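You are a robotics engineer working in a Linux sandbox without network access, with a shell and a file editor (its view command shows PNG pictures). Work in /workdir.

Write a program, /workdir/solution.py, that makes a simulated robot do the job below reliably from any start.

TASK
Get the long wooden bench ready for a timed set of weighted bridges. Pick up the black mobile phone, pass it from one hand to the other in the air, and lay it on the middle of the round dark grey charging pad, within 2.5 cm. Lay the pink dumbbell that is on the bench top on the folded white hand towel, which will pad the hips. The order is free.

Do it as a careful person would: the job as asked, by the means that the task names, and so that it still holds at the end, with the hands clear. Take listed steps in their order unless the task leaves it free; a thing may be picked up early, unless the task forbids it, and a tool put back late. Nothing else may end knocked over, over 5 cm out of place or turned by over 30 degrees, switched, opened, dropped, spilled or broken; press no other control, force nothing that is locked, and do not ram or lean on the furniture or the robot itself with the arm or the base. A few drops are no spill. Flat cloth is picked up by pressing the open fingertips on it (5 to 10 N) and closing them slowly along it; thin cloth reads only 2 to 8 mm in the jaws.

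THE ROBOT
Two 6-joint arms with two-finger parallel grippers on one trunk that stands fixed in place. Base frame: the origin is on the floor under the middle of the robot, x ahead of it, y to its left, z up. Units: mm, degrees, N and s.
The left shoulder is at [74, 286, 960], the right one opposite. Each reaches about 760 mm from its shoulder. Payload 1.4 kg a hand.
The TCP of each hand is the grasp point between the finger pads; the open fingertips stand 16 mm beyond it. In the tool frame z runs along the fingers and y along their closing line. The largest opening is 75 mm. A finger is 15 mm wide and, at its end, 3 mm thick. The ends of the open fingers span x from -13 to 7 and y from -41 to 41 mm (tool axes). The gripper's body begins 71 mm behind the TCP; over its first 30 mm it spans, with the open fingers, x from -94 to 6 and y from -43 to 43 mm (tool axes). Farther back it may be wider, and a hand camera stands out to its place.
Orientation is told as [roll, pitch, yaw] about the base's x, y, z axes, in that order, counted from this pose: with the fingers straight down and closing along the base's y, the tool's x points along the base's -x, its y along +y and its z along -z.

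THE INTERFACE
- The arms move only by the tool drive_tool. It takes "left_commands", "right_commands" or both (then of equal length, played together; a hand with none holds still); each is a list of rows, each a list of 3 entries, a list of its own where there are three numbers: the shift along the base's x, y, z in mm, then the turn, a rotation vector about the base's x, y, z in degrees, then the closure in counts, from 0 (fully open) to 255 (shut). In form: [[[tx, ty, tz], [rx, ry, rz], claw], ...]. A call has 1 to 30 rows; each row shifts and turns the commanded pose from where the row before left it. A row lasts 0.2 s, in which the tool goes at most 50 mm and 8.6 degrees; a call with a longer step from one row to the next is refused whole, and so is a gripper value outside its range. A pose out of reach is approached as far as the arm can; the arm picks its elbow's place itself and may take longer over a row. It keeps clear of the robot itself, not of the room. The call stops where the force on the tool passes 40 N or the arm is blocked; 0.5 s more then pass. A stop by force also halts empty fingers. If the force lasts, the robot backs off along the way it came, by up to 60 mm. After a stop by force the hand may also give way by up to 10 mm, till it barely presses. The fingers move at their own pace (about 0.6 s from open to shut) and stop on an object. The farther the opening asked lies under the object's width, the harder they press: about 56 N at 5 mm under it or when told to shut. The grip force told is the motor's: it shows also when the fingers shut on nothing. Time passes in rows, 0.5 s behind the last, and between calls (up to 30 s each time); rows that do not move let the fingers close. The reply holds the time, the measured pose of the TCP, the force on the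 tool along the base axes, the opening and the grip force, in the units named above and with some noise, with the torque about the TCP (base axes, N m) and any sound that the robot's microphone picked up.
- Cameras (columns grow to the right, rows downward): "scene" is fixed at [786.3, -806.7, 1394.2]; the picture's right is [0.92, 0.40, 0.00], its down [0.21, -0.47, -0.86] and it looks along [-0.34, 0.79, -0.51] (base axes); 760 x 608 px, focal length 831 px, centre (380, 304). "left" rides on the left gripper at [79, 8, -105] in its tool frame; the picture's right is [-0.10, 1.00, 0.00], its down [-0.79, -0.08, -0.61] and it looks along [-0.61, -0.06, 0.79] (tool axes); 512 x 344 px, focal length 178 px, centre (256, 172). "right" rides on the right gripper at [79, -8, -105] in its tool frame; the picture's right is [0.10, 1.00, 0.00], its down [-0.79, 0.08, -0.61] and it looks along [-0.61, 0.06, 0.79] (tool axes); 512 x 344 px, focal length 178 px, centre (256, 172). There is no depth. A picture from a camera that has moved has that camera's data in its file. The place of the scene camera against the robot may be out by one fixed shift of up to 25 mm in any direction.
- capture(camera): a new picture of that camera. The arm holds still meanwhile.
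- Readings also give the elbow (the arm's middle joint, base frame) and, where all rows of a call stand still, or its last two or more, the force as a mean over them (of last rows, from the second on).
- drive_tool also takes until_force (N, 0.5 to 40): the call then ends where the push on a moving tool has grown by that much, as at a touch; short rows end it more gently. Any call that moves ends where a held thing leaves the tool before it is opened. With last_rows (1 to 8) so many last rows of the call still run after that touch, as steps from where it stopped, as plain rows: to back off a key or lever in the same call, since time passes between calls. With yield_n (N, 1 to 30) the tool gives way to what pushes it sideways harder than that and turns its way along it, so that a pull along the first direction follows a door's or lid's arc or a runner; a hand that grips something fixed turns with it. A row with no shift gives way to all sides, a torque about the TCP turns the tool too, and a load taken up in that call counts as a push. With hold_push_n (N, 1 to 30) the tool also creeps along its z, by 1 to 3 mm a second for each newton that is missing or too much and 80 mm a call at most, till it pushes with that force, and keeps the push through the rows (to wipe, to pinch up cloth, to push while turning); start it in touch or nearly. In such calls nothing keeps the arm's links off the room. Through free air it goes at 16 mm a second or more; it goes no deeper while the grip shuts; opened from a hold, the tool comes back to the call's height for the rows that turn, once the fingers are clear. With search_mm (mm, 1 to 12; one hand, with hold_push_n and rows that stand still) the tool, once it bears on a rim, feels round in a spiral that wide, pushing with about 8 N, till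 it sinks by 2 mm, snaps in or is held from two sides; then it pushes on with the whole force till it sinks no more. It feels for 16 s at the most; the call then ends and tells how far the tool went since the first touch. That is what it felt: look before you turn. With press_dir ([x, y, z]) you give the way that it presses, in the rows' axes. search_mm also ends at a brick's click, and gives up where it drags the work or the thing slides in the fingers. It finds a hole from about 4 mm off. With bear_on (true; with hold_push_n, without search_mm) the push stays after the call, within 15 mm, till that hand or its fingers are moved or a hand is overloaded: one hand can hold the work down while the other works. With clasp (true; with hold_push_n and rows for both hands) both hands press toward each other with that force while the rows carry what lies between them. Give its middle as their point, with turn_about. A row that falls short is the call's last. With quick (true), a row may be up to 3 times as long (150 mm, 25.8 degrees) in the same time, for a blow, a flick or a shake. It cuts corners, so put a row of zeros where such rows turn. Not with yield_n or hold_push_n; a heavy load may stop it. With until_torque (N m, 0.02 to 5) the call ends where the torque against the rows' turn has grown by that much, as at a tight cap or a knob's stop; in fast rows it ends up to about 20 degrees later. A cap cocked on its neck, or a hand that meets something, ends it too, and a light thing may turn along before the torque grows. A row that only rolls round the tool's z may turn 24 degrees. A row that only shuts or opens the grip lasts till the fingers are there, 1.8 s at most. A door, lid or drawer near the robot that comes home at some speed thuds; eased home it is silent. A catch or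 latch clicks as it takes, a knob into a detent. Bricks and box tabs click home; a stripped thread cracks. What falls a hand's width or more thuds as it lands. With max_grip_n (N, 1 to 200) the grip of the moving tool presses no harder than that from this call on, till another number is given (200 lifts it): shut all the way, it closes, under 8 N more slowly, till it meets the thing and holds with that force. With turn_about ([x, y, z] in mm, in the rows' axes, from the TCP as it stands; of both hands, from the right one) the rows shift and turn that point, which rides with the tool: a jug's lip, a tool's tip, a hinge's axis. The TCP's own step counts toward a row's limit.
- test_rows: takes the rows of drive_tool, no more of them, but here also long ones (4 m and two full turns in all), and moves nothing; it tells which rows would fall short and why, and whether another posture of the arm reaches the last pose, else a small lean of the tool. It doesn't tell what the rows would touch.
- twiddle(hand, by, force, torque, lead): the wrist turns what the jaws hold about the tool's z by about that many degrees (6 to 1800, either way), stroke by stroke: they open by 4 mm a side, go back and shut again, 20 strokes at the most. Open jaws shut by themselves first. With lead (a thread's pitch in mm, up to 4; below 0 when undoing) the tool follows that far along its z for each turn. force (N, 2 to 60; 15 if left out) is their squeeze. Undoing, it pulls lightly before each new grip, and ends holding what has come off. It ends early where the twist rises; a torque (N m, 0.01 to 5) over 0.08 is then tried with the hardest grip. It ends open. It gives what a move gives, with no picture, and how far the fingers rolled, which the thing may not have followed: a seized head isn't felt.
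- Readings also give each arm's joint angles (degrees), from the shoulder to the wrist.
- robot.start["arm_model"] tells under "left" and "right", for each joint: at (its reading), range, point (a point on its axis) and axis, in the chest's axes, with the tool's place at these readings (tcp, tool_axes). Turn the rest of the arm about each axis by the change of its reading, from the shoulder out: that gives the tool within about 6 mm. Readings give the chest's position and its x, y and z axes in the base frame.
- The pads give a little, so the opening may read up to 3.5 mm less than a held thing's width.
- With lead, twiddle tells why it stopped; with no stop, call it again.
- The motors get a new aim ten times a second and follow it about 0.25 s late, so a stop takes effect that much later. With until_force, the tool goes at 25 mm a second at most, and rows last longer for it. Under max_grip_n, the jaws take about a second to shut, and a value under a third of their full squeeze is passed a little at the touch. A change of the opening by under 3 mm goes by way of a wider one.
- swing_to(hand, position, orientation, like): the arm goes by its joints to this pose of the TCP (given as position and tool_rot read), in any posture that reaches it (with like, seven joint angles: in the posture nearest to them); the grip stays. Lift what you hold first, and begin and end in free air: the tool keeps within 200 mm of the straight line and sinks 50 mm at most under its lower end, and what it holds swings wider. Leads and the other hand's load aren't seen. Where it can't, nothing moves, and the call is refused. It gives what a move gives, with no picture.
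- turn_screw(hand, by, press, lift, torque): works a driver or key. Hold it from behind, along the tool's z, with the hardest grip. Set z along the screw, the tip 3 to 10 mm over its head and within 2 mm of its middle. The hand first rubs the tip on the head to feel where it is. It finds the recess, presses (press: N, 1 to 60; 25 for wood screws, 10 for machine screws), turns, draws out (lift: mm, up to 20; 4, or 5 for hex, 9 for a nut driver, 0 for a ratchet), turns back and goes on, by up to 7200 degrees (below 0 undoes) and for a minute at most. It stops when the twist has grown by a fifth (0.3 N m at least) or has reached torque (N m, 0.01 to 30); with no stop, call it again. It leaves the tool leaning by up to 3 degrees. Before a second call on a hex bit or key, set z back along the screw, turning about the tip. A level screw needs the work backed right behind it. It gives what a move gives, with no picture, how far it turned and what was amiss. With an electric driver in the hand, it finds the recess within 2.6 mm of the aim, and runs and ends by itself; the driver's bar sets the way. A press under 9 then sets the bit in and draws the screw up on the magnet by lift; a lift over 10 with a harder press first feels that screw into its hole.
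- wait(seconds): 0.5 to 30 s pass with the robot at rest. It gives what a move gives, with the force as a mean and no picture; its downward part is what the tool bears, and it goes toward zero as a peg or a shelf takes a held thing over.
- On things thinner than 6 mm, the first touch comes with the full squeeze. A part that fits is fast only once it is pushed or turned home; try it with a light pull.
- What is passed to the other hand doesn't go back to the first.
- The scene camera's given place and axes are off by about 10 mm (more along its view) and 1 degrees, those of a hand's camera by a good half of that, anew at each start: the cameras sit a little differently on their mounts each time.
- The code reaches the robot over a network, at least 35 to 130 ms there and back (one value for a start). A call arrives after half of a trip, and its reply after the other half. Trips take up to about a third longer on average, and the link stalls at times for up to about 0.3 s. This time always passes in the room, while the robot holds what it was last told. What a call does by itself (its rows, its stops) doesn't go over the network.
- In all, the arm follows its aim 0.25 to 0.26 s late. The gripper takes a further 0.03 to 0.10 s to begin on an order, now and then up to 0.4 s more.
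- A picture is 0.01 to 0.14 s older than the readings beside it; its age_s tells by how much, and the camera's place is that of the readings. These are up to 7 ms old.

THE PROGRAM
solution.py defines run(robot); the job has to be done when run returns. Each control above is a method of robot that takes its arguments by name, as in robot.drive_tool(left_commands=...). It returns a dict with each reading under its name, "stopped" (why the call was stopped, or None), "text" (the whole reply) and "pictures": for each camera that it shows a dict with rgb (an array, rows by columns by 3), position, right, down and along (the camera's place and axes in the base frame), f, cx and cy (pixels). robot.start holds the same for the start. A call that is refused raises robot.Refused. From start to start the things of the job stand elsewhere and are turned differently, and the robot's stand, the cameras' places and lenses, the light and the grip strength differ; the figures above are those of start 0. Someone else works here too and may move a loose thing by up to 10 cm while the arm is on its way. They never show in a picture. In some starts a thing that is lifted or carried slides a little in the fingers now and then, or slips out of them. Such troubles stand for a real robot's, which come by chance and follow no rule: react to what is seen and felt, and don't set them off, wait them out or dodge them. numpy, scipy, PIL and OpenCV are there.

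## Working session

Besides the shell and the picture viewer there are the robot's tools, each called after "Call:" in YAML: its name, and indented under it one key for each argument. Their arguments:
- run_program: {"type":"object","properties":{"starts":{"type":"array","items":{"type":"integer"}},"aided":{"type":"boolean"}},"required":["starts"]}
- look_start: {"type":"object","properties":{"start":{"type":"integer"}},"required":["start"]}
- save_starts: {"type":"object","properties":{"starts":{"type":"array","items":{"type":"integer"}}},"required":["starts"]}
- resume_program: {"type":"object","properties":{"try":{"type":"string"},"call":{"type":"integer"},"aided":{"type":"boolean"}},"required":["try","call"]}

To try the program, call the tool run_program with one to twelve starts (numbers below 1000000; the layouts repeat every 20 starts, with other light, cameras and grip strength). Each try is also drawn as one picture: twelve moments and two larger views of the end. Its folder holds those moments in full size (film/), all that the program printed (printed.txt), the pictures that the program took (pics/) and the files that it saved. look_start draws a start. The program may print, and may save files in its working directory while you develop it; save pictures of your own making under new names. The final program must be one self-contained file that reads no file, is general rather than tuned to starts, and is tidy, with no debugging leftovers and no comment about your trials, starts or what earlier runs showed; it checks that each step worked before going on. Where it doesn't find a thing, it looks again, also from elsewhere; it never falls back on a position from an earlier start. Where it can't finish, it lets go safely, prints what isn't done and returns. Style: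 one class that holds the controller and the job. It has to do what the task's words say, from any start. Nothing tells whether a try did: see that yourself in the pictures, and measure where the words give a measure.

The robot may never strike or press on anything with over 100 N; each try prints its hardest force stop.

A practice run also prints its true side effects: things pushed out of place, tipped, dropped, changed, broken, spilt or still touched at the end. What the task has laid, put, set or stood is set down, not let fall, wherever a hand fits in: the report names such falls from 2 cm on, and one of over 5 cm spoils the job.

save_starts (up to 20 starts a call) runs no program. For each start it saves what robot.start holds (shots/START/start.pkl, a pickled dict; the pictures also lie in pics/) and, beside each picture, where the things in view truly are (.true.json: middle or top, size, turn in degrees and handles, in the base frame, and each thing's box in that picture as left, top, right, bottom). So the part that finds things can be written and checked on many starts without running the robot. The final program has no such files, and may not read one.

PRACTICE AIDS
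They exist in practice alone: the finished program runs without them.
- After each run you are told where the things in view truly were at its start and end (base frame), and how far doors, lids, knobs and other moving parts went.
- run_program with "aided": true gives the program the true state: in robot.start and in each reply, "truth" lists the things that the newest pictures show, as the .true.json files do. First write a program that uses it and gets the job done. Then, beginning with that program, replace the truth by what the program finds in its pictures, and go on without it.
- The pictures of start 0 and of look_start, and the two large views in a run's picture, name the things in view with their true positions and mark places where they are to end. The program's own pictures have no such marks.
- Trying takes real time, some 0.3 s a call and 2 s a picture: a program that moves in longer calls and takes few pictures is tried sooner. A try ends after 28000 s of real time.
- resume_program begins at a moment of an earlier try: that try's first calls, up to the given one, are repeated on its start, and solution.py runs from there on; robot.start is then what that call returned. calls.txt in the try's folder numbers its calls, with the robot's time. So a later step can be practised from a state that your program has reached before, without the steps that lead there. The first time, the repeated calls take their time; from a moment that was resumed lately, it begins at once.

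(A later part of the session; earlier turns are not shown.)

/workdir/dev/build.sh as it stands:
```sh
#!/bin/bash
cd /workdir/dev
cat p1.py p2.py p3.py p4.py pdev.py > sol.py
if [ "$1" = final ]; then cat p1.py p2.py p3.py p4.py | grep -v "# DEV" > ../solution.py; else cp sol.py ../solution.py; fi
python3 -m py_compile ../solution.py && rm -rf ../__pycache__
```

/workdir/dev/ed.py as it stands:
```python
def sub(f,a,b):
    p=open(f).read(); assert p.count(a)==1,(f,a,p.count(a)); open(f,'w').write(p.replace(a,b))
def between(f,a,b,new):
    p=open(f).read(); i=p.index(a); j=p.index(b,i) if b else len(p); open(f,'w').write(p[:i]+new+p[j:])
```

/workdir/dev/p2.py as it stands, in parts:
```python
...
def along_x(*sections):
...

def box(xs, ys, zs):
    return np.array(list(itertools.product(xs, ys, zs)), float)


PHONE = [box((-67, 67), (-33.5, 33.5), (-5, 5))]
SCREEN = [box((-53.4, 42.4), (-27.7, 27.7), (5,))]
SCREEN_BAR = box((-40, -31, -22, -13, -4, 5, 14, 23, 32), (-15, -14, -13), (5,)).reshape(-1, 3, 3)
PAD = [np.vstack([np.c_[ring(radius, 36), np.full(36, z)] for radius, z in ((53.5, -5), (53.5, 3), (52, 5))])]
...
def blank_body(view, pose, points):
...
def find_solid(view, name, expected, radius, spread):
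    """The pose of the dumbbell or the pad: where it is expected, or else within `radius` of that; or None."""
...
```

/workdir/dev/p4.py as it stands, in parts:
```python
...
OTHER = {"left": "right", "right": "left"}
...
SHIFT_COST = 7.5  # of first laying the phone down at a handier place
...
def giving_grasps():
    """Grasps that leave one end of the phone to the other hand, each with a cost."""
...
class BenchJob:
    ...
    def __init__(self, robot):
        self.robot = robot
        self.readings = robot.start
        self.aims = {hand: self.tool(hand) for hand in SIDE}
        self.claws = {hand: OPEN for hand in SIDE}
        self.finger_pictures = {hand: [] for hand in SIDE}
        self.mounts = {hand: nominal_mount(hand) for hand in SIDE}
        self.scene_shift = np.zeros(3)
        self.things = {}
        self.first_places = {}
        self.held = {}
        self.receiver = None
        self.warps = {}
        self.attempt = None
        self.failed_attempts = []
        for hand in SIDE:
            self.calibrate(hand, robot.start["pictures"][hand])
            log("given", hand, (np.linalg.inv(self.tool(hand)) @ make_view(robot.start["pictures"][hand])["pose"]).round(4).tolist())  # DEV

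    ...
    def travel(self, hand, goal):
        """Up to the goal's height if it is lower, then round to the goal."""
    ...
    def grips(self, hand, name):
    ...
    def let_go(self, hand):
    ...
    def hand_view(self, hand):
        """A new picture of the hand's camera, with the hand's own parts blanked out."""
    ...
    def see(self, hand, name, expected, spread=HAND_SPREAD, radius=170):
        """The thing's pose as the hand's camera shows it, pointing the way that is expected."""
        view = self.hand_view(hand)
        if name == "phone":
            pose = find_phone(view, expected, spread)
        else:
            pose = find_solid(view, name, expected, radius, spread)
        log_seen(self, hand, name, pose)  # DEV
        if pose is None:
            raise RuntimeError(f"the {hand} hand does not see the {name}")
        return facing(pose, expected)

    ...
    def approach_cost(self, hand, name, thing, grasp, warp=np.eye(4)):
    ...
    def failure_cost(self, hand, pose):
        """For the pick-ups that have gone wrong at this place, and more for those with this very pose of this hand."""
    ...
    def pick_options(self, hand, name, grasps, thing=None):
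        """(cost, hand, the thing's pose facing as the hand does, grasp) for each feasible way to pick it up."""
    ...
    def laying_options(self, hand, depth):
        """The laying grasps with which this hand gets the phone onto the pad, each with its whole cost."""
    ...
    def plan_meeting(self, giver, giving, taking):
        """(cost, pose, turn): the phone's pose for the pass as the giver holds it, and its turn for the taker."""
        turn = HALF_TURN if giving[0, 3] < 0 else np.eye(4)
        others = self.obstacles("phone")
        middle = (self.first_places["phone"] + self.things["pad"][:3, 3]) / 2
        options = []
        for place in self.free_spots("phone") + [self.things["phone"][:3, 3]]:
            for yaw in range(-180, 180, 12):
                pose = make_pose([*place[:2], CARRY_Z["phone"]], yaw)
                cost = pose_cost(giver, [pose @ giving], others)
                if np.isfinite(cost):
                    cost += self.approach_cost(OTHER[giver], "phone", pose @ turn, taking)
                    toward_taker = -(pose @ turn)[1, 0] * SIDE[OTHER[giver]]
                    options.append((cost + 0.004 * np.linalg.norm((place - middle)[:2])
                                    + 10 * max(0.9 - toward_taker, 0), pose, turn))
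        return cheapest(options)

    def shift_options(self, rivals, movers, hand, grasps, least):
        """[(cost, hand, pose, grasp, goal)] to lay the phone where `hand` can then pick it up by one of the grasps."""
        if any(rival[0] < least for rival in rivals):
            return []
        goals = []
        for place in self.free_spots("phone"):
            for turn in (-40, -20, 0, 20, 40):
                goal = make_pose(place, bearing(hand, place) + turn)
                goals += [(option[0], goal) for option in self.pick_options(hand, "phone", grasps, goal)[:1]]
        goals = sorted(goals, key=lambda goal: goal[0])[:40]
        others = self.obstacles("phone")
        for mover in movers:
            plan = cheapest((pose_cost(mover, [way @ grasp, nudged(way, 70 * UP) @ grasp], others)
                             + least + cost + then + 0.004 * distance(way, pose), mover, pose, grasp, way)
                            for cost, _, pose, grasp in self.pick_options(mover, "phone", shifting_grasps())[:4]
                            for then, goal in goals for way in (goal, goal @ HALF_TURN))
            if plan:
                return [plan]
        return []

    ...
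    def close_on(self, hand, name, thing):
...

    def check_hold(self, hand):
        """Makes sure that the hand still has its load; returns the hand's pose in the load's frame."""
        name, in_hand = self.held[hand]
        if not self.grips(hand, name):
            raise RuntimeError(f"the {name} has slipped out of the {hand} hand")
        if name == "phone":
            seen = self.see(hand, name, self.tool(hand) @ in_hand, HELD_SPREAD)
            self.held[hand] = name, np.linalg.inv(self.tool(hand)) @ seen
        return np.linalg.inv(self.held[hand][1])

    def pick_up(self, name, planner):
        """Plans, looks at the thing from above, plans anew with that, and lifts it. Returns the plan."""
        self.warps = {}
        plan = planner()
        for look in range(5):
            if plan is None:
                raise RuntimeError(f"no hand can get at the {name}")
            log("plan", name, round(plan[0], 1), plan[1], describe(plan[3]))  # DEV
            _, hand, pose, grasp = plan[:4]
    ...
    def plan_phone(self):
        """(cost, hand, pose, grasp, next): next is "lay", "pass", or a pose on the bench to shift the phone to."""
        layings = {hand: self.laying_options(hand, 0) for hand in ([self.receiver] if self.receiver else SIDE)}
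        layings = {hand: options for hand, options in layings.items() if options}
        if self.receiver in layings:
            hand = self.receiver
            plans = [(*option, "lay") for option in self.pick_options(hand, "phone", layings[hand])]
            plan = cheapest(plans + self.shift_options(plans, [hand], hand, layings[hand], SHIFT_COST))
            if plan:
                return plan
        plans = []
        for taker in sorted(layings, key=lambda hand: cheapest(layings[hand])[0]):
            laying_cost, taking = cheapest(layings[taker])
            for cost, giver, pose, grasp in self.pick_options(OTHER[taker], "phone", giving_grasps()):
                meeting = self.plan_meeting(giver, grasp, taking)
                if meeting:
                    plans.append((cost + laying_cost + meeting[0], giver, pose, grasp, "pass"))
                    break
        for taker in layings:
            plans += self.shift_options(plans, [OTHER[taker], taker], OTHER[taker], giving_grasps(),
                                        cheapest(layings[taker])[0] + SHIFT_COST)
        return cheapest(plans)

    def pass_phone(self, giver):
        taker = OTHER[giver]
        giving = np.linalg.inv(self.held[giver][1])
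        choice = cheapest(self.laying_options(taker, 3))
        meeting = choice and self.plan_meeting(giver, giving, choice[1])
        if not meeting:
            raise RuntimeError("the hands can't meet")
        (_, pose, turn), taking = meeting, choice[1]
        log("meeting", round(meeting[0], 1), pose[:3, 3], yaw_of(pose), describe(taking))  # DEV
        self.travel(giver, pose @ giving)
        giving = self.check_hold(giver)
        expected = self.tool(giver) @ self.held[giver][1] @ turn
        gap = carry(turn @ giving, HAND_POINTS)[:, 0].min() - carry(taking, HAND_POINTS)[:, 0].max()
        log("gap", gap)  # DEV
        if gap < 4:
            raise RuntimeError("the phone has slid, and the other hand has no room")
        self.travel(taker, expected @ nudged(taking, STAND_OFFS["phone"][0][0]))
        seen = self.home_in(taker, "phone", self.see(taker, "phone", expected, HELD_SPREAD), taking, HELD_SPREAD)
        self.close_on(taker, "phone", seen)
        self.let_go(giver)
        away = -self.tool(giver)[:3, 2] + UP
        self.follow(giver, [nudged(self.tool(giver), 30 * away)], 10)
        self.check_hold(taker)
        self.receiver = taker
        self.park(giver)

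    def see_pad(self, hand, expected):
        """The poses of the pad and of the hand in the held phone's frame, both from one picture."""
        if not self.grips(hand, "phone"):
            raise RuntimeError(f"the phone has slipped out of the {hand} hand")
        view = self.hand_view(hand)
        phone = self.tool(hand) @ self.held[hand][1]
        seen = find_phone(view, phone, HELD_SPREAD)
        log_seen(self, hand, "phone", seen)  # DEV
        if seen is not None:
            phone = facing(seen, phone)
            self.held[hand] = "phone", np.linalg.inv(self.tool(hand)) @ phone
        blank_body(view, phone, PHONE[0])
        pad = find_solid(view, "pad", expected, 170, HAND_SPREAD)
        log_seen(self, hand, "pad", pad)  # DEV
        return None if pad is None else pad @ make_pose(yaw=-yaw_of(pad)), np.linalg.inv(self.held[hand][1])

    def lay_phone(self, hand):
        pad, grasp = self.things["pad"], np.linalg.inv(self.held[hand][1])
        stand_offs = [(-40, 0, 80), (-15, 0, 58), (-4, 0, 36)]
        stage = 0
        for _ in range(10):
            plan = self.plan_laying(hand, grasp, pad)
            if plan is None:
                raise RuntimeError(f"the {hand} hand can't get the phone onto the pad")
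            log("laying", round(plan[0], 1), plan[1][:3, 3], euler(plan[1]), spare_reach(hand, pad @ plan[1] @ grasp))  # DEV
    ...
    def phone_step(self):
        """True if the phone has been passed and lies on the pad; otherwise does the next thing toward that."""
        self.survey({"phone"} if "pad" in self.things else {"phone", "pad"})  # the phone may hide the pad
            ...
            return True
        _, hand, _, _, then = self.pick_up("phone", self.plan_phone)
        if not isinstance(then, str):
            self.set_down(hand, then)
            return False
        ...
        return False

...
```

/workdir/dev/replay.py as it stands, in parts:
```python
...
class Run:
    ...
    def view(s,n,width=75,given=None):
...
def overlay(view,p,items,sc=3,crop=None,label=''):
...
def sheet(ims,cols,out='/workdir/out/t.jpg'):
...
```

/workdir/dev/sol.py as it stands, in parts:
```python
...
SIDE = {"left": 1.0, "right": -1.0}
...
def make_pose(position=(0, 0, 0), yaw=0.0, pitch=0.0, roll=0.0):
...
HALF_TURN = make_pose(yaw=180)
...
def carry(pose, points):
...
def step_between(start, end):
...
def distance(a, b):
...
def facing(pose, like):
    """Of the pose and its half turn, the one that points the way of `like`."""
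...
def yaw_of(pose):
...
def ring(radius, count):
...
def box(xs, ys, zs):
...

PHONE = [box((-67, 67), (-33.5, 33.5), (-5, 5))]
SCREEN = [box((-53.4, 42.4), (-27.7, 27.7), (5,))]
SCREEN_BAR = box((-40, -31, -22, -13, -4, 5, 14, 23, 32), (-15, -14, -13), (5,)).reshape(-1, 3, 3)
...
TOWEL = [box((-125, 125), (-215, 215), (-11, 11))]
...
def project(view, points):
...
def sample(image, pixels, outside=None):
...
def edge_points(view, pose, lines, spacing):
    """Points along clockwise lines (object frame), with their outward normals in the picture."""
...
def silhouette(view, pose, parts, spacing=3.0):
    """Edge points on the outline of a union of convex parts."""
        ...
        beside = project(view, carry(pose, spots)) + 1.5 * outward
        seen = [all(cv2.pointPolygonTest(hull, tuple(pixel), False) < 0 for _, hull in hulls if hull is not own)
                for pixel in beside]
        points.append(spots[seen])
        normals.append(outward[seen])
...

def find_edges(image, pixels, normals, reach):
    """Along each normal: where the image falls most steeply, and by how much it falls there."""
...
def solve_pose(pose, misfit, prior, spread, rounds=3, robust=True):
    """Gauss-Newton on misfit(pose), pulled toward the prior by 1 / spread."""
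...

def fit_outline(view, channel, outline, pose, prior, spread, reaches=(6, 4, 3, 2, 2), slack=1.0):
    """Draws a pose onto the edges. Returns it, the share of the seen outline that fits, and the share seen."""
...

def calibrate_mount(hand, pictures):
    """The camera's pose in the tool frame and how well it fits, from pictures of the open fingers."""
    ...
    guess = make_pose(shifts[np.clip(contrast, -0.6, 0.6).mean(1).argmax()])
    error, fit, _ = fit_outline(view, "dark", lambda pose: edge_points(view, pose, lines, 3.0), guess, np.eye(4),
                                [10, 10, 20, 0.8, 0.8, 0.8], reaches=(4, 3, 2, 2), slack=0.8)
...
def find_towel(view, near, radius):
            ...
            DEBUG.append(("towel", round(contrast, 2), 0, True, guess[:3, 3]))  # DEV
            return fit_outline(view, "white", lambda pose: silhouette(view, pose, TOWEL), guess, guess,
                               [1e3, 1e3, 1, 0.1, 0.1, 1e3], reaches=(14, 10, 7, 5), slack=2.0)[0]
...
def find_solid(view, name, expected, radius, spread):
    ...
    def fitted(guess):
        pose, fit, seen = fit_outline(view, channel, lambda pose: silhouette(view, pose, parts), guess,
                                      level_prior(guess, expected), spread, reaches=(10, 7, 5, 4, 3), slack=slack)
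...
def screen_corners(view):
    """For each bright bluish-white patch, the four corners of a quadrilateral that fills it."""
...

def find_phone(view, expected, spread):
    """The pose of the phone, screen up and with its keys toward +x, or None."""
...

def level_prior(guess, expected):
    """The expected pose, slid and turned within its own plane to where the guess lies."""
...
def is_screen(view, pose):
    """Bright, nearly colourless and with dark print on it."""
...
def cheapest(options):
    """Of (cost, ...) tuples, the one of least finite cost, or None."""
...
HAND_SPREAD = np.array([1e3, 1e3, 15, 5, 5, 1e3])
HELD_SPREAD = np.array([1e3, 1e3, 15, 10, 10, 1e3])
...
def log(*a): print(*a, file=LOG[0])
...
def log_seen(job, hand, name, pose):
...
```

View /workdir/out/t.jpg

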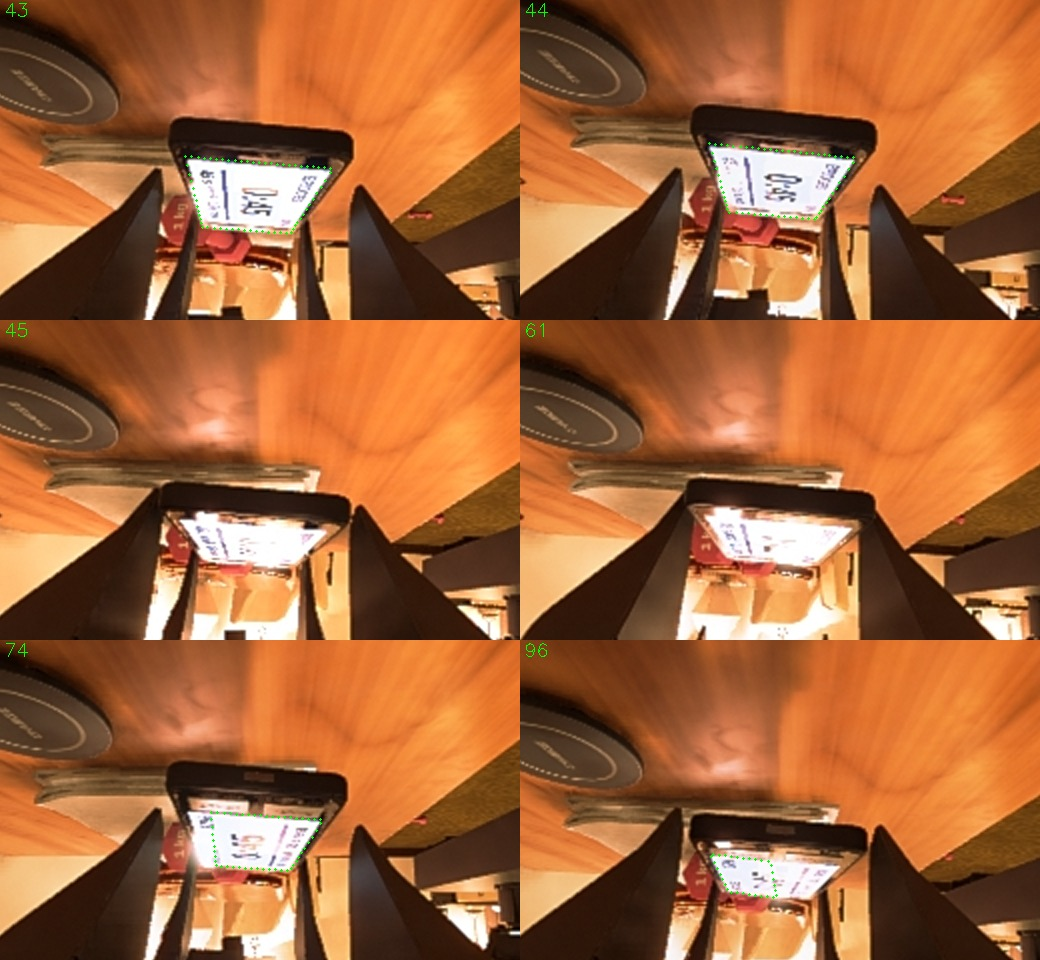

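```bash
cd /workdir; grep -n '^  .* r .* w [0-6][0-9]\?\.' runs/015_start48/log.txt | cut -c1-120 | awk 'NR<3 || NR>12'; grep -n '^  .* r .*w 7[0-3]\.' runs/015_start48/log.txt | head -3;  sed -n '640,689p' runs/015_start48/log.txt | grep seen | cut -c1-125; sed -n '45,50p;84,88p' runs/015_start48/log.txt | cut -c1-130
```

```text
65:  101.7 r [0. 0. 0. 0. 0. 0.] at [ 298.3 -108.4  796.6] [-2.  1. -4.] F [1. 1. 3.] w 66.5 58.1 
66:  103.0 r [ 3.  3.  4.  1. -1.  0.] at [ 298.2 -108.1  796.7] [-2.  1. -4.] F [4. 3. 2.] w 66.5 58.2 
231:  329.1 r [0. 0. 0. 0. 0. 0.] at [ 420.9 -113.5  872. ] [  6. -40.  74.] F [-2.  0.  1.] w 66.2 57.7 
238:  344.2 r [-46.  62.   1. -20. -15. -87.] at [369.  -54.2 868.3] [ -1. -38. -11.] F [-0. -2.  1.] w 66.4 56.5 
240:  346.9 r [  2.   2. -50.  -1.  -4.  -2.] at [371.6 -51.4 818.5] [ -1. -42. -12.] F [1. 0. 0.] w 66.4 56.9 
241:  347.6 r [ 0.  0. -5.  0.  0.  0.] at [371.8 -51.4 813.4] [ -0. -42. -12.] F [1. 1. 1.] w 66.4 57.4 
242:  348.4 r [ 0.  0. -5.  0.  0.  0.] at [371.6 -51.4 808.3] [ -0. -42. -12.] F [0. 0. 2.] w 66.4 56.6 
243:  349.2 r [ 0.  0. -5.  0.  0.  0.] at [371.4 -51.  803.7] [ -0. -42. -12.] F [-0.  1.  0.] w 66.4 56.5 
244:  349.9 r [ 0.  0. -5.  0.  0.  0.] at [371.5 -50.1 799.4] [ -0. -42. -12.] F [-0.  0.  1.] w 66.4 57.2 
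245:  350.7 r [ 0.  0. -5.  0.  0.  0.] at [371.8 -50.  795.6] [ -0. -42. -13.] F [-0.  0.  1.] w 66.4 56.9 
246:  351.4 r [ 0.  0. -5.  0.  0.  0.] at [372.6 -49.8 794.7] [  0. -43. -13.] F [-2. -3.  5.] w 66.4 56.7 
247:  352.2 r [ 0.  0. -5.  0.  0.  0.] at [372.8 -50.  794.5] [  0. -43. -13.] F [-3. -1.  9.] w 66.4 55.8 
248:  353.7 r [-4. -1.  0.  1.  1.  1.] at [372.7 -50.3 794.3] [  0. -43. -13.] F [-1.  0.  6.] w 66.4 56.2 
seen #163 l phone [414.6 -60.1 786.8   1.1  -0.7 -92.5] tool in it [-49.6  -0.2  27.1   0.1 -31.6  -0.1] 
seen #164 l phone [415.3 -59.  786.5   0.9  -0.7 -92.4] tool in it [-48.6  -0.4  13.6   0.3 -32.1  -0.3] 
seen #165 l phone [411.4 -57.  847.5  -0.5   0.2 -92.3] tool in it [-48.9  -0.2  13.4   0.3 -32.2  -0.6] 
seen #166 l phone [429.7 -62.4 875.9   1.6  -0.8 -95.7] tool in it [-48.9  -0.3  13.4   0.5 -32.2  -0.6] 
seen #167 r phone [ 424.5  -60.7  863.9   -5.1   -2.3 -100. ] tool in it [ 100.5    0.6   98.3   -8.8  -39.2 -170.8] 
seen #168 r phone [ 425.7  -72.9  867.    -3.5    0.6 -102.1] tool in it [  49.9   -0.2   48.7    2.2  -36.1 -179.4] 
seen #169 r phone [ 430.2  -70.   868.7   -5.    -2.2 -100.4] tool in it [ 71.6  -7.1  42.5  -1.5 -42.1 179.4] 
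seen #170 r phone [427.9 -58.3 865.2  -4.9  -2.2 -99.8] tool in it [ 76.9   4.2  54.2   0.  -39.4 179.3] 
seen #171 r phone [ 426.2  -72.6  867.6   -3.4    0.7 -102.4] tool in it [  48.4    2.9   47.9    2.   -35.7 -178.8] 
seen #172 r phone [ 430.3  -69.3  868.    -4.7   -2.1 -100.6] tool in it [ 72.6  -7.3  44.3  -1.2 -41.8 179.3] 
seen #173 r phone [ 428.5  -64.9  867.9   -3.6   -3.  -102.4] tool in it [  71.8    4.7   47.7    2.3  -39.4 -179.8] 
seen #174 r phone [ 431.2  -59.3  865.6   -4.2   -1.4 -101.6] tool in it [ 60.5  -4.9  24.5  -0.  -36.9 178.8] 
seen #175 r phone [ 431.8  -66.2  867.7   -4.6   -2.1 -100.8] tool in it [  45.8   -1.3   24.8   -0.8  -40.  -180. ] 
seen #176 r phone [ 432.3  -67.2  868.6   -4.4   -2.  -100.9] tool in it [ 53.1   1.3  26.6   0.4 -38.9 179.7] 
seen #177 r phone [ 431.4  -67.1  865.1   -5.6   -1.4 -100. ] tool in it [  53.8   -1.3   14.6   -1.9  -38.7 -179.9] 
plan phone 6.2 right [48.   0.  13.7  0.  25.   0. ]
  84.4 r [  64.  393. -107.   13.   29.   50.] at [ 304.6 -109.1  879.6] [ 1. 24.  0.] F [-4. -3.  0.] w 74.7 0.1 
mount right 1.0 [-4.2  1.4 -0.5 -0.   0.2  0.1]
seen #9 r phone [ 290.9 -113.2  789.9   -3.3    2.6   -3.7] tool in it [ 9.3 -0.2 90.3  3.9 21.2  5.4] 
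found #10 phone [ 295. -108.  785.    0.]
plan phone 8.1 right [ 0.  0. 11.  0. -0.  0.]
plan phone 0.1 left [-50.    0.   12.8   0.  -32.    0. ]
  140.9 l [  87. -504. -116.  -14.  -20. -143.] at [331.1   1.6 880.2] [  0. -32. -96.] F [-1.  2.  1.] w 74.9 0.0 
seen #19 l phone [316.8 -95.4 786.1  -0.7   0.9  83.9] tool in it [  96.5   -5.2   95.6   -0.8  -31.1 -179.2] 
found #20 phone [321. -91. 785.  83.]
plan phone 0.1 left [-50.    0.   12.8   0.  -32.    0. ]
```

```bash
cd /workdir/dev; cat cases.py; export OMP_NUM_THREADS=1; cat > t1.py <<'E'
from replay import *
def body(R,c,L=67,W=33.5):
    a=np.radians(np.arange(0,91,22.5));q=lambda r:np.vstack([np.c_[L-R+r*np.cos(a),W-R+r*np.sin(a)]*s for s in ((1,1),(1,-1),(-1,1),(-1,-1))])
    return [np.vstack([np.c_[q(r),np.full(20,z)] for r,z in ((R-c,-5),(R,-5+c),(R,5-c),(R-c,5))])]
ims=[]
for run,ns in (('015_start48',[42,44,166]),('015_start44',[11,12,13,19,20])):
  r=Run(run);L=open(r.f+'/log.txt').read().split('\n')
  for n in ns:
    l=[x for x in L if x.startswith(f'seen #{n} ') and 'phone' in x]
    if not l or len(ims)>5: continue
    v,p,tool=r.view(n);a=np.array(re.search(r'\[(.*?)\]',l[0])[1].split(),float);P=make_pose(a[:3],a[5],a[4],a[3])
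    ims.append(overlay(v,p,[(P,body(7,1.5),(0,255,0))],3,(440,330),str(n)))
sheet(ims,3)
E
python3 t1.py
```

```text
"""All logged hand looks at the phone: (run, index, view, picture, logged pose)."""
from replay import *
def looks(prefixes,name='phone'):
    for pre in prefixes:
        for f in sorted(glob.glob(f'/workdir/runs/{pre}*')):
            R=Run(f);w={'l':75,'r':75}
            for l in open(f+'/log.txt'):
                m=re.match(r'  [\d.]+ ([lr]) .* w ([\d.]+)',l)
                if m: w[m[1]]=float(m[2])
                m=re.match(r'seen #(\d+) ([lr]) '+name+r' \[(.*?)\]',l)
                if m:
                    q=np.array(m[3].split(),float)
                    v,p,tool=R.view(int(m[1]),w[m[2]])
                    yield f.split('/')[-1],int(m[1]),v,p,tool,make_pose(q[:3],q[5],q[4],q[3]),w[m[2]]
```

View /workdir/out/t.jpg

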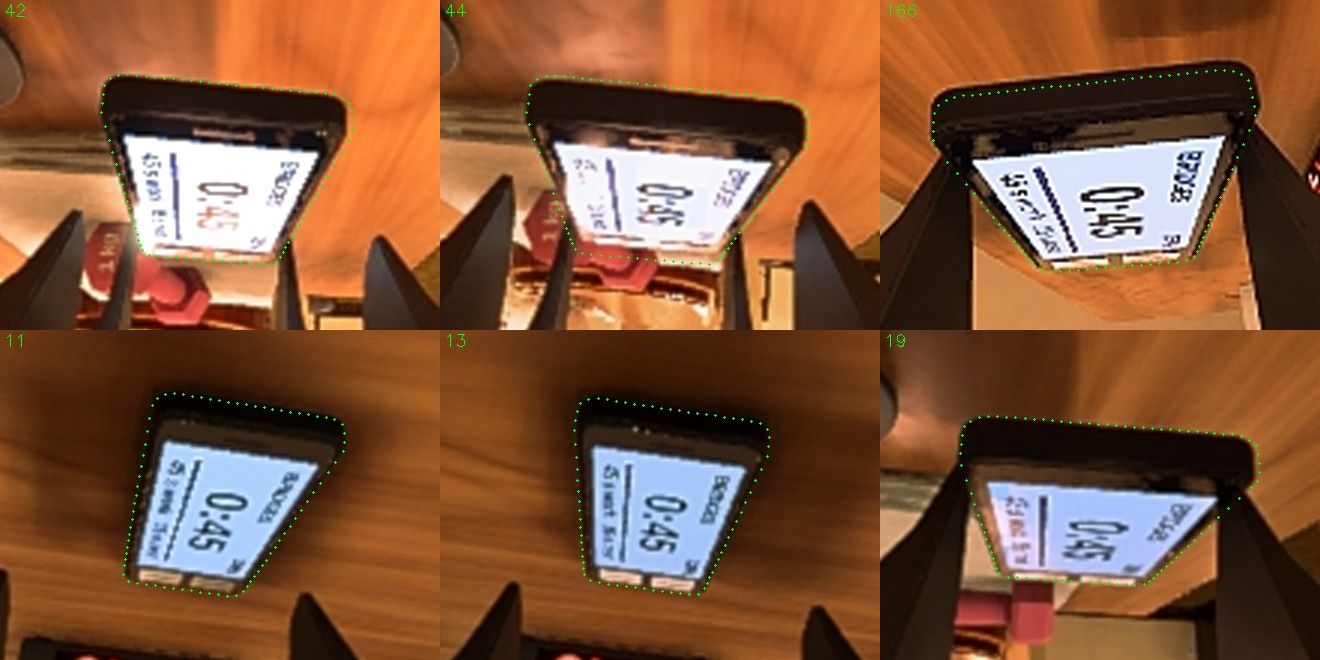

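```bash
cd /workdir/dev; cp p?.py old/; cat > t1.py <<'E'
from ed import *
sub('p2.py','''PHONE = [box((-67, 67), (-33.5, 33.5), (-5, 5))]
''','''def slab(corners, *levels):
    """Rings round the corners, at each (radius, z)."""
    count = 36 if len(corners) == 1 else 12
    hull = [cv2.convexHull((corners[:, None] + ring(radius, count)).reshape(-1, 2).astype(np.float32))[:, 0]
            for radius, _ in levels]
    return np.vstack([np.c_[outline, np.full(len(outline), z)] for outline, (_, z) in zip(hull, levels)])


PHONE = [slab(box((-60, 60), (-26.5, 26.5), (0,))[:, :2], (5.5, -5), (7, -3.5), (7, 3.5), (5.5, 5))]
''')
between('p2.py','def fit_outline(','def calibrate_mount','''def fit_outline(view, outlines, pose, prior, spread, reaches, slack):
    """Draws a pose onto the edges, given {channel: function of the pose that returns points and normals}.

    Returns the pose and, for each outline, the share of its seen part that fits and the share that is seen.
    """
    for reach in reaches:
        traces = []
        for channel, outline in outlines.items():
            points, normals = outline(pose)
            pixels = project(view, carry(pose, points))
            offset, fall = find_edges(view[channel], pixels, normals, reach)
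            seen = sample(view["free"], pixels, outside=0) > 0.99
            traces.append((points, normals, pixels + offset[:, None] * normals, fall * seen, seen))
        points, normals, edges, fall, seen = (np.concatenate(part) for part in zip(*traces))
        weight = np.clip(fall / 0.2 - 0.4, 0, 1) / (slack * reach / 2)
        if seen.sum() < 10:
            return pose, *np.zeros(2 * len(outlines))

        def gap(trial):
            return ((project(view, carry(trial, points)) - edges) * normals).sum(1)

        pose = solve_pose(pose, lambda trial: gap(trial) * weight, prior, spread)
    fits = np.split((np.abs(gap(pose)) < slack) & (fall > 0.14), np.cumsum([len(trace[0]) for trace in traces]))
    return pose, *(share for fit, (*_, seen) in zip(fits, traces)
                   for share in (fit.sum() / max(seen.sum(), 1), seen.mean()))


''')
sub('p2.py','''    error, fit, _ = fit_outline(view, "dark", lambda pose: edge_points(view, pose, lines, 3.0), guess, np.eye(4),''','''    error, fit, _ = fit_outline(view, {"dark": lambda pose: edge_points(view, pose, lines, 3.0)}, guess, np.eye(4),''')
sub('p2.py','''fit_outline(view, "white", lambda pose: silhouette(view, pose, TOWEL), guess, guess,''','''fit_outline(view, {"white": lambda pose: silhouette(view, pose, TOWEL)}, guess, guess,''')
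sub('p2.py','''fit_outline(view, channel, lambda pose: silhouette(view, pose, parts), guess,''','''fit_outline(view, {channel: lambda pose: silhouette(view, pose, parts)}, guess,''')
sub('p2.py','''        seen = [all(cv2.pointPolygonTest(hull, tuple(pixel), False) < 0 for _, hull in hulls if hull is not own)
                for pixel in beside]
''','''        seen = np.ones(len(spots), bool)
        for hull in (hull for _, hull in hulls if hull is not own):
            seen &= [cv2.pointPolygonTest(hull, tuple(pixel), False) < 0 for pixel in beside]
''')
between('p2.py','def find_phone(','def level_prior','''def screen_guesses(view, expected, spread):
    """Poses of the phone that would explain the bright patches, turned so that the printed bar is on its side."""
    corners_3d = SCREEN[0][[0, 1, 3, 2]]

    def bar_darkness(pose):
        return np.median(sample(view["dark"], project(view, carry(pose, SCREEN_BAR))), axis=0).max()

    for corners, turn in itertools.product(screen_corners(view), range(2)):
        target = np.roll(corners, turn, 0)
        solved, rotation, shift = cv2.solvePnP(corners_3d, (target - view["centre"]) / view["f"], np.eye(3), None,
                                               flags=cv2.SOLVEPNP_SQPNP)
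        if not solved:
            continue
        long_side = view["pose"][:3, :3] @ cv2.Rodrigues(rotation)[0][:, 0]
        guess = make_pose(carry(view["pose"], shift.ravel()), np.degrees(np.arctan2(long_side[1], long_side[0])))

        def corner_misfit(pose):
            return (project(view, carry(pose, corners_3d)) - target).ravel() / 2

        guess = solve_pose(guess, corner_misfit, level_prior(guess, expected), spread, rounds=5, robust=False)
        if np.abs(corner_misfit(guess)).max() < 5:
            yield guess
            yield guess @ make_pose((2 * SCREEN[0][:, 0].mean(), 0, 0), 180)


def find_phone(view, expected, spread):
    """The pose of the phone, screen up and with its keys toward +x, or None. Glare may blot out part of the screen."""
    outlines = {"blue": lambda pose: silhouette(view, pose, SCREEN, 2.0),
                "dark": lambda pose: silhouette(view, pose, PHONE, 2.0)}
    best, best_score = None, 0.0
    for guess in (expected, expected @ HALF_TURN, *screen_guesses(view, expected, spread)):
        pose, screen_fit, seen, body_fit, _ = fit_outline(view, outlines, guess, level_prior(guess, expected), spread,
                                                          reaches=(7, 5, 3, 2, 2, 1.5), slack=0.7)
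        odd = np.abs(step_between(level_prior(pose, expected), pose) / spread).max()
        pixels = project(view, carry(pose, SCREEN_BAR))
        bar = np.median(sample(view["dark"], pixels), axis=0).max() - np.median(sample(view["dark"], project(view, carry(pose, SCREEN_BAR * [1, -1, 1]))), axis=0).max()
        score = screen_fit + body_fit - 0.03 * odd + 0.15 * np.sign(bar)
        CANDS.append((pose, screen_fit, body_fit, seen, odd, bar, is_screen(view, pose)))  # DEV
        if seen >= 0.55 and odd < 6 and is_screen(view, pose) and score > best_score:
            best, best_score = pose, score
    return best


CANDS = []  # DEV
''')
E
python3 t1.py; ./build.sh; export OMP_NUM_THREADS=1; cat > ph_eval.py <<'E'
"""Replays the hand looks at the phone; expected = the previous look's result where that is near, else the logged pose."""
from replay import *
import sol,pickle,multiprocessing as mp,time
def one(f):
    R=Run(f);w={'l':75,'r':75};out=[];prev=None
    for l in open(f+'/log.txt'):
        m=re.match(r'  [\d.]+ ([lr]) .* w ([\d.]+)',l)
        if m: w[m[1]]=float(m[2])
        m=re.match(r'seen #(\d+) ([lr])\w* phone (None|\[(.*?)\])',l)
        if l.startswith('##') or l.startswith('plan'): prev=None
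        if not m: continue
        h=m[2];v,p,tool=R.view(int(m[1]),w[h]);held=w[h]<72;old=None
        if m[4]: q=np.array(m[4].split(),float);old=make_pose(q[:3],q[5],q[4],q[3])
        if prev and prev[0]==h: exp=tool@np.linalg.inv(prev[2])@prev[1] if held else prev[1];chain=True
        elif old is None: continue
        else: exp=make_pose(old[:3,3]+[12,-9,8],yaw_of(old)+4);chain=False
        sol.CANDS[:]=[];t0=time.time();new=find_phone(v,exp,HELD_SPREAD if held or exp[2,3]>835 else HAND_SPREAD)
        out.append(dict(run=f.split('/')[-1],n=int(m[1]),held=held,chain=chain,exp=exp,old=old,new=new,cands=list(sol.CANDS),tool=tool,t=time.time()-t0,prev_old=prev and prev[3] is not None and (tool@np.linalg.inv(prev[2])@prev[3] if held else prev[3])))
        prev=(h,exp if new is None else facing(new,exp),tool,old)
    return out
if __name__=='__main__':
    fs=sorted(sum([glob.glob(f'/workdir/runs/{p}*') for p in sys.argv[1:]],[]))
    res=sum(mp.Pool(2).map(one,fs,1),[]);pickle.dump(res,open('/workdir/out/ph.pkl','wb'));print(len(res),np.mean([r['t'] for r in res]))
E
cat > ph_stat.py <<'E'
from replay import *
res=pickle.load(open('/workdir/out/ph.pkl','rb'));inv=np.linalg.inv
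def d(a,b,tool):
    a=facing(a,b);pt=np.r_[carry(inv(b),tool[:3,3])[0].clip(-55,55),0,0];return np.r_[carry(inv(b)@a,pt)-pt,Rotation.from_matrix((inv(b)@a)[:3,:3]).as_rotvec(True)]
for name,sel in (('48',lambda r:'48' in r['run']),('rest',lambda r:'48' not in r['run'])):
  for held in (0,1):
    R=[r for r in res if sel(r) and r['held']==held]
    N=np.array([d(r['new'],r['exp'],r['tool']) for r in R if r['chain'] and r['new'] is not None]);O=np.array([d(r['old'],r['prev_old'],r['tool']) for r in R if r['chain'] and r['old'] is not None and r['prev_old'] is not False])
    D=np.array([d(r['new'],r['old'],r['tool']) for r in R if r['new'] is not None and r['old'] is not None])
    if len(N): print(name,'held' if held else 'open',len(R),'none',sum(r['new'] is None for r in R),'step p90 new',np.percentile(abs(N),90,0),'old',np.percentile(abs(O),90,0),'| p99 new',np.percentile(abs(N),99,0),'| new-old med',np.median(D,0))
best=lambda r:[c for c in r['cands'] if c[0] is r['new'] or np.allclose(c[0],r['new'])][0]
B=np.array([best(r)[1:6] for r in res if r['new'] is not None]);print('best: screen body seen odd bar');[print(q,np.percentile(B,q,0).round(2).tolist()) for q in (0,1,5,25,50)];print('sum',np.percentile(B[:,0]+B[:,1],[0,1,2,5,25,50]).round(2).tolist())
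F=np.array([c[1:6] for r in res if r['new'] is not None for c in r['cands'] if c[6] and c[3]>.55 and c[4]<6 and np.linalg.norm(c[0][:3,3]-r['new'][:3,3])>20]);print('false',len(F),np.percentile(F[:,0]+F[:,1],[50,90,99,100]).round(2).tolist())
k=0
for r in res:
    if r['new'] is None or best(r)[1]+best(r)[2]<.95 or r['chain'] and np.abs(d(r['new'],r['exp'],r['tool'])/[8,6,6,4,4,4]).max()>1:
        k+=1
        if k<int(sys.argv[1]): print(r['run'],r['n'],r['held'],None if r['new'] is None else (d(r['new'],r['exp'],r['tool']).round().tolist(),np.round(best(r)[1:6],2).tolist()))
print(k)
E
time python3 ph_eval.py 012 014 015; python3 ph_stat.py 25
```

```text
515 0.8229199983541248
48 open 163 none 0 step p90 new [1.7 2.9 1.8 0.5 0.9 0.9] old [11.7  3.9  4.6  1.5  3.   1.5] | p99 new [3.3 3.6 6.2 1.  2.  1.7] | new-old med [-3.2  0.3  0.   0.1 -0.2 -0. ]
48 held 36 none 0 step p90 new [0.3 1.  0.4 0.5 0.3 0.4] old [0.7 1.2 0.7 0.3 0.3 0.3] | p99 new [0.4 1.6 0.4 0.6 3.7 0.5] | new-old med [-3.   0.4  0.  -0.1  0.  -0. ]
rest open 210 none 0 step p90 new [2.3 2.6 1.7 0.4 0.4 0.3] old [2.2 2.8 1.8 0.3 0.4 0.4] | p99 new [ 7.5 32.   4.6  0.8  0.9  2.9] | new-old med [-0.3 -0.  -0.2  0.  -0.1  0. ]
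rest held 106 none 0 step p90 new [0.9 1.2 0.3 0.4 0.4 0.5] old [0.8 1.3 0.6 0.3 0.3 0.4] | p99 new [1.7 2.2 0.8 0.5 3.  0.8] | new-old med [ 0.4 -0.1 -0.3  0.1  0.   0. ]
best: screen body seen odd bar
0 [0.49, 0.31, 0.88, 0.0, 0.05]
1 [0.61, 0.46, 0.95, 0.0, 0.2]
5 [0.63, 0.61, 0.97, 0.01, 0.45]
25 [0.76, 0.72, 1.0, 0.03, 0.72]
50 [0.96, 0.82, 1.0, 0.06, 1.05]
sum [1.18, 1.31, 1.35, 1.42, 1.56, 1.7]
false 2819 [0.8, 1.01, 1.21, 1.46]
012_start18 12 False ([-27.0, 56.0, 5.0, -1.0, -1.0, -4.0], [0.64, 0.86, 0.92, 0.43, 1.13])
014_start26 12 False ([10.0, 51.0, 1.0, 1.0, -1.0, -8.0], [0.97, 0.99, 0.88, 0.14, 1.86])
015_start47 22 True ([0.0, 0.0, 0.0, -0.0, -5.0, 0.0], [0.97, 0.61, 1.0, 0.41, 0.71])
015_start48 71 True ([-0.0, 0.0, 0.0, -0.0, 4.0, -0.0], [0.78, 0.8, 0.97, 0.4, 1.52])
015_start48 119 False ([-4.0, -2.0, -7.0, -1.0, 1.0, 0.0], [0.78, 0.71, 1.0, 0.41, 0.59])
015_start48 204 False ([-2.0, -0.0, -7.0, -0.0, 1.0, 0.0], [0.85, 0.74, 1.0, 0.4, 0.47])
6
real	5m1.754s
user	7m13.564s
sys	0m2.842s
```

```bash
cd /workdir/dev; grep '^plan phone\|^##\|^meet' ../runs/012_start18/log.txt | cut -c1-60 | uniq; cat > t1.py <<'E'
from ed import *
sub('p2.py','''    """Poses of the phone that would explain the bright patches, turned so that the printed bar is on its side."""
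    corners_3d = SCREEN[0][[0, 1, 3, 2]]

    def bar_darkness(pose):
        return np.median(sample(view["dark"], project(view, carry(pose, SCREEN_BAR))), axis=0).max()

''','''    """Poses of the phone that would explain the bright patches, each with either end ahead."""
    corners_3d = SCREEN[0][[0, 1, 3, 2]]
''')
between('p2.py','''    best, best_score = None, 0.0
    for guess in (expected''','def level_prior','''    best, best_score = None, 0.0
    for guess in itertools.chain((expected, expected @ HALF_TURN), screen_guesses(view, expected, spread)):
        pose, screen_fit, seen, body_fit, _ = fit_outline(view, outlines, guess, level_prior(guess, expected), spread,
                                                          reaches=(7, 5, 3, 2, 2, 1.5), slack=0.7)
        odd = np.abs(step_between(level_prior(pose, expected), pose) / spread).max()
        # The bar printed along one side of the screen tells which end is which.
        bar, opposite = (np.median(sample(view["dark"], project(view, carry(pose, SCREEN_BAR * [1, way, 1]))), 0).max()
                         for way in (1, -1))
        score = screen_fit + body_fit - 0.03 * odd + 0.3 * (bar > opposite)
        CANDS.append((pose, screen_fit, body_fit, seen, odd, bar - opposite, is_screen(view, pose)))  # DEV
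        if screen_fit + body_fit > 1.05 and seen > 0.55 and odd < 6 and score > best_score and is_screen(view, pose):
            best, best_score = pose, score
        if best_score > 1.9:
            break
    return best


CANDS = []  # DEV
''')
between('p2.py','def slab(','SCREEN = ','''def slab(half_length, half_width, *levels):
    """A rectangle with rounded corners, or a disc, whose rounding has this radius at each (radius, z)."""
    directions = ring(1.0, 12 if half_length else 36)
    if half_length:
        directions = np.vstack([directions, directions[::3] + 1e-6, directions[::3] - 1e-6])
    corners = np.where(directions < 0, -1, 1) * [half_length, half_width]
    return np.vstack([np.c_[corners + radius * directions, np.full(len(corners), z)] for radius, z in levels])


PHONE = [slab(60, 26.5, (5.5, -5), (7, -3.5), (7, 3.5), (5.5, 5))]
''')
between('p2.py','def slab(','SCREEN = ','''def along_z(*sections):
    return along_x(*sections)[:, [1, 2, 0]]


PHONE_CORNER = along_z((-5, 5.5, 12), (-3.5, 7, 12), (3.5, 7, 12), (5, 5.5, 12))
PHONE = [np.vstack([PHONE_CORNER + corner for corner in box((-60, 60), (-26.5, 26.5), (0,))])]
''')
between('p2.py','PAD = [','TOWEL = ','''PAD = [along_z((-5, 53.5, 36), (3, 53.5, 36), (5, 52, 36))]
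''')
sub('p2.py','''def box(xs, ys, zs):
    return np.array(list(itertools.product(xs, ys, zs)), float)


def along_z(*sections):
    return along_x(*sections)[:, [1, 2, 0]]
''','''def along_z(*sections):
    return along_x(*sections)[:, [1, 2, 0]]


def box(xs, ys, zs):
    return np.array(list(itertools.product(xs, ys, zs)), float)
''')
# p4
between('p4.py','''    def check_hold(self, hand):''','''    def pick_up(''','''    def check_hold(self, hand, view=None):
        """Makes sure that the hand still has its load; returns the hand's pose in the load's frame."""
        name, in_hand = self.held[hand]
        if not self.grips(hand, name):
            raise RuntimeError(f"the {name} has slipped out of the {hand} hand")
        if name == "phone":
            expected = self.tool(hand) @ in_hand
            seen = find_phone(view or self.hand_view(hand), expected, HELD_SPREAD)
            log_seen(self, hand, "phone", seen)  # DEV
            if seen is not None and np.linalg.norm((seen - expected)[:3, 3]) < 60:
                self.held[hand] = name, np.linalg.inv(self.tool(hand)) @ facing(seen, expected)
        return np.linalg.inv(self.held[hand][1])

''')
between('p4.py','''        if not self.grips(hand, "phone"):
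            raise RuntimeError(f"the phone has slipped out of the {hand} hand")
        view''','''    def lay_phone''','''        view = self.hand_view(hand)
        grasp = self.check_hold(hand, view)
        blank_body(view, self.tool(hand) @ np.linalg.inv(grasp), PHONE[0])
        pad = find_solid(view, "pad", expected, 170, HAND_SPREAD)
        log_seen(self, hand, "pad", pad)  # DEV
        return None if pad is None else pad @ make_pose(yaw=-yaw_of(pad)), grasp

''')
sub('p4.py','''"""The poses of the pad and of the hand in the held phone's frame, both from one picture."""''','''"""The pad's pose (or None) and the hand's pose in the held phone's frame, both from one picture."""''')
sub('p4.py','''        self.close_on(taker, "phone", seen)
        self.let_go(giver)
''','''        self.close_on(taker, "phone", seen)
        self.receiver, self.attempt = taker, None  # from now on the giver must leave the phone alone
        del self.held[giver]
        self.let_go(giver)
''')
sub('p4.py','''        self.check_hold(taker)
        self.receiver = taker
''','''        self.check_hold(taker)
''')
sub('p4.py','''        self.travel(taker, expected @ nudged''','''        self.attempt = taker, pose @ turn @ taking
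        self.travel(taker, expected @ nudged''')
sub('p4.py','''                    cost += self.approach_cost(OTHER[giver], "phone", pose @ turn, taking)
''','''                    cost += self.approach_cost(OTHER[giver], "phone", pose @ turn, taking)
                    cost += self.failure_cost(OTHER[giver], pose @ turn @ taking)
''')
between('p4.py','''        layings = {hand: self.laying_options(hand, 0) for hand in ([self.receiver]''','''    def pass_phone''','''        if self.receiver:
            hand, grasps = self.receiver, self.laying_options(self.receiver, 0)
            plans = [(*option, "lay") for option in self.pick_options(hand, "phone", grasps)]
            return cheapest(plans + self.shift_options(plans, [hand], hand, grasps, SHIFT_COST))
        plans, extras = [], {}
        for giver in SIDE:
            laying = cheapest(self.laying_options(OTHER[giver], 0))
            if laying is None:
                continue
            extras[giver] = laying[0] + SHIFT_COST * (self.first_hand == OTHER[giver])
            for cost, _, pose, grasp in self.pick_options(giver, "phone", giving_grasps()):
                meeting = self.plan_meeting(giver, grasp, laying[1])
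                if meeting:
                    plans.append((cost + extras[giver] + meeting[0], giver, pose, grasp, "pass"))
                    break
        for giver, extra in extras.items():
            plans += self.shift_options(plans, [giver, OTHER[giver]], giver, giving_grasps(), extra + SHIFT_COST)
        return cheapest(plans)

''')
sub('p4.py','''        self.receiver = None
''','''        self.first_hand = self.receiver = None
''')
sub('p4.py','''        if not isinstance(then, str):''','''        self.first_hand = self.first_hand or hand
        if not isinstance(then, str):''')
sub('p4.py','''                             + least + cost + then + 0.004 * distance(way, pose), mover, pose, grasp, way)''','''                             + least + cost + then + 0.004 * distance(way, pose) + SHIFT_COST * (mover != hand),
                             mover, pose, grasp, way)''')
E
python3 t1.py; ./build.sh; export OMP_NUM_THREADS=1; python3 test_scene.py | awk '{print}' | grep -c nan; python3 test_scene.py 0 1 2 7 13 | cut -c1-110; python3 t2.py 013 014 015_start4[0-7]; python3 ph_eval.py 015_start48 013; python3 ph_stat.py 10 | tail -12
```

```text
plan phone 1.5 right [-50.    0.   12.8   0.  -32.    0. ]
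plan phone 2.8 right [-50.    0.   12.8   0.  -32.    0. ]
## Trouble: the phone has moved.
plan phone 2.6 right [-50.    0.   12.8   0.  -32.    0. ]
plan phone 2.6 left [-52.    0.   12.1   0.  -44.    0. ]
plan phone 0.9 left [-50.    0.   12.5   0.  -38.    0. ]
## Trouble: the left hand was stopped: stopped in row 10 (le
plan phone 3.5 right [-50.    0.   12.8   0.  -32.    0. ]
plan phone 3.2 right [-50.    0.   12.8   0.  -32.    0. ]
meeting 0.4 [ 457.5 -108.5  860. ] 96.00000000000001 [-54.  
## Done.
0
0 pad [-3. 43.] to/ph/db/ti [-7. 13.] [ -8. -18.] [-18.  -8.] [ -0. -15.] yaws 1 0 0 [(0.5, 2)]
1 pad [-15.  42.] to/ph/db/ti [-6.  7.] [-0. -7.] [-4. -4.] [ 6. -6.] yaws 1 1 5 [(0.5099999904632568, 1)]
2 pad [16.  6.] to/ph/db/ti [-0. -3.] [2. 2.] [ 4. -2.] [0. 5.] yaws 0 0 0 [(0.6499999761581421, 1)]
7 pad [-12.  36.] to/ph/db/ti [-5.  1.] [  5. -15.] [ -4. -11.] [ 6. -9.] yaws 0 1 0 [(0.46000000834465027, 1)
13 pad [-11.   7.] to/ph/db/ti [ 2. -3.] [-1.  0.] [2. 1.] [-4.  2.] yaws 0 0 -5 [(0.3400000035762787, 1)]
[-3.3  2.9 -0.4 -7.6 -4.1 -5.1  1.6 -4.8] [3.4 6.  4.3 8.  7.7 4.2 3.9 7.2]
Still running in the background as job /tmp/bash_jobs.1000/d7111eebd688 (pid 5156).
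```

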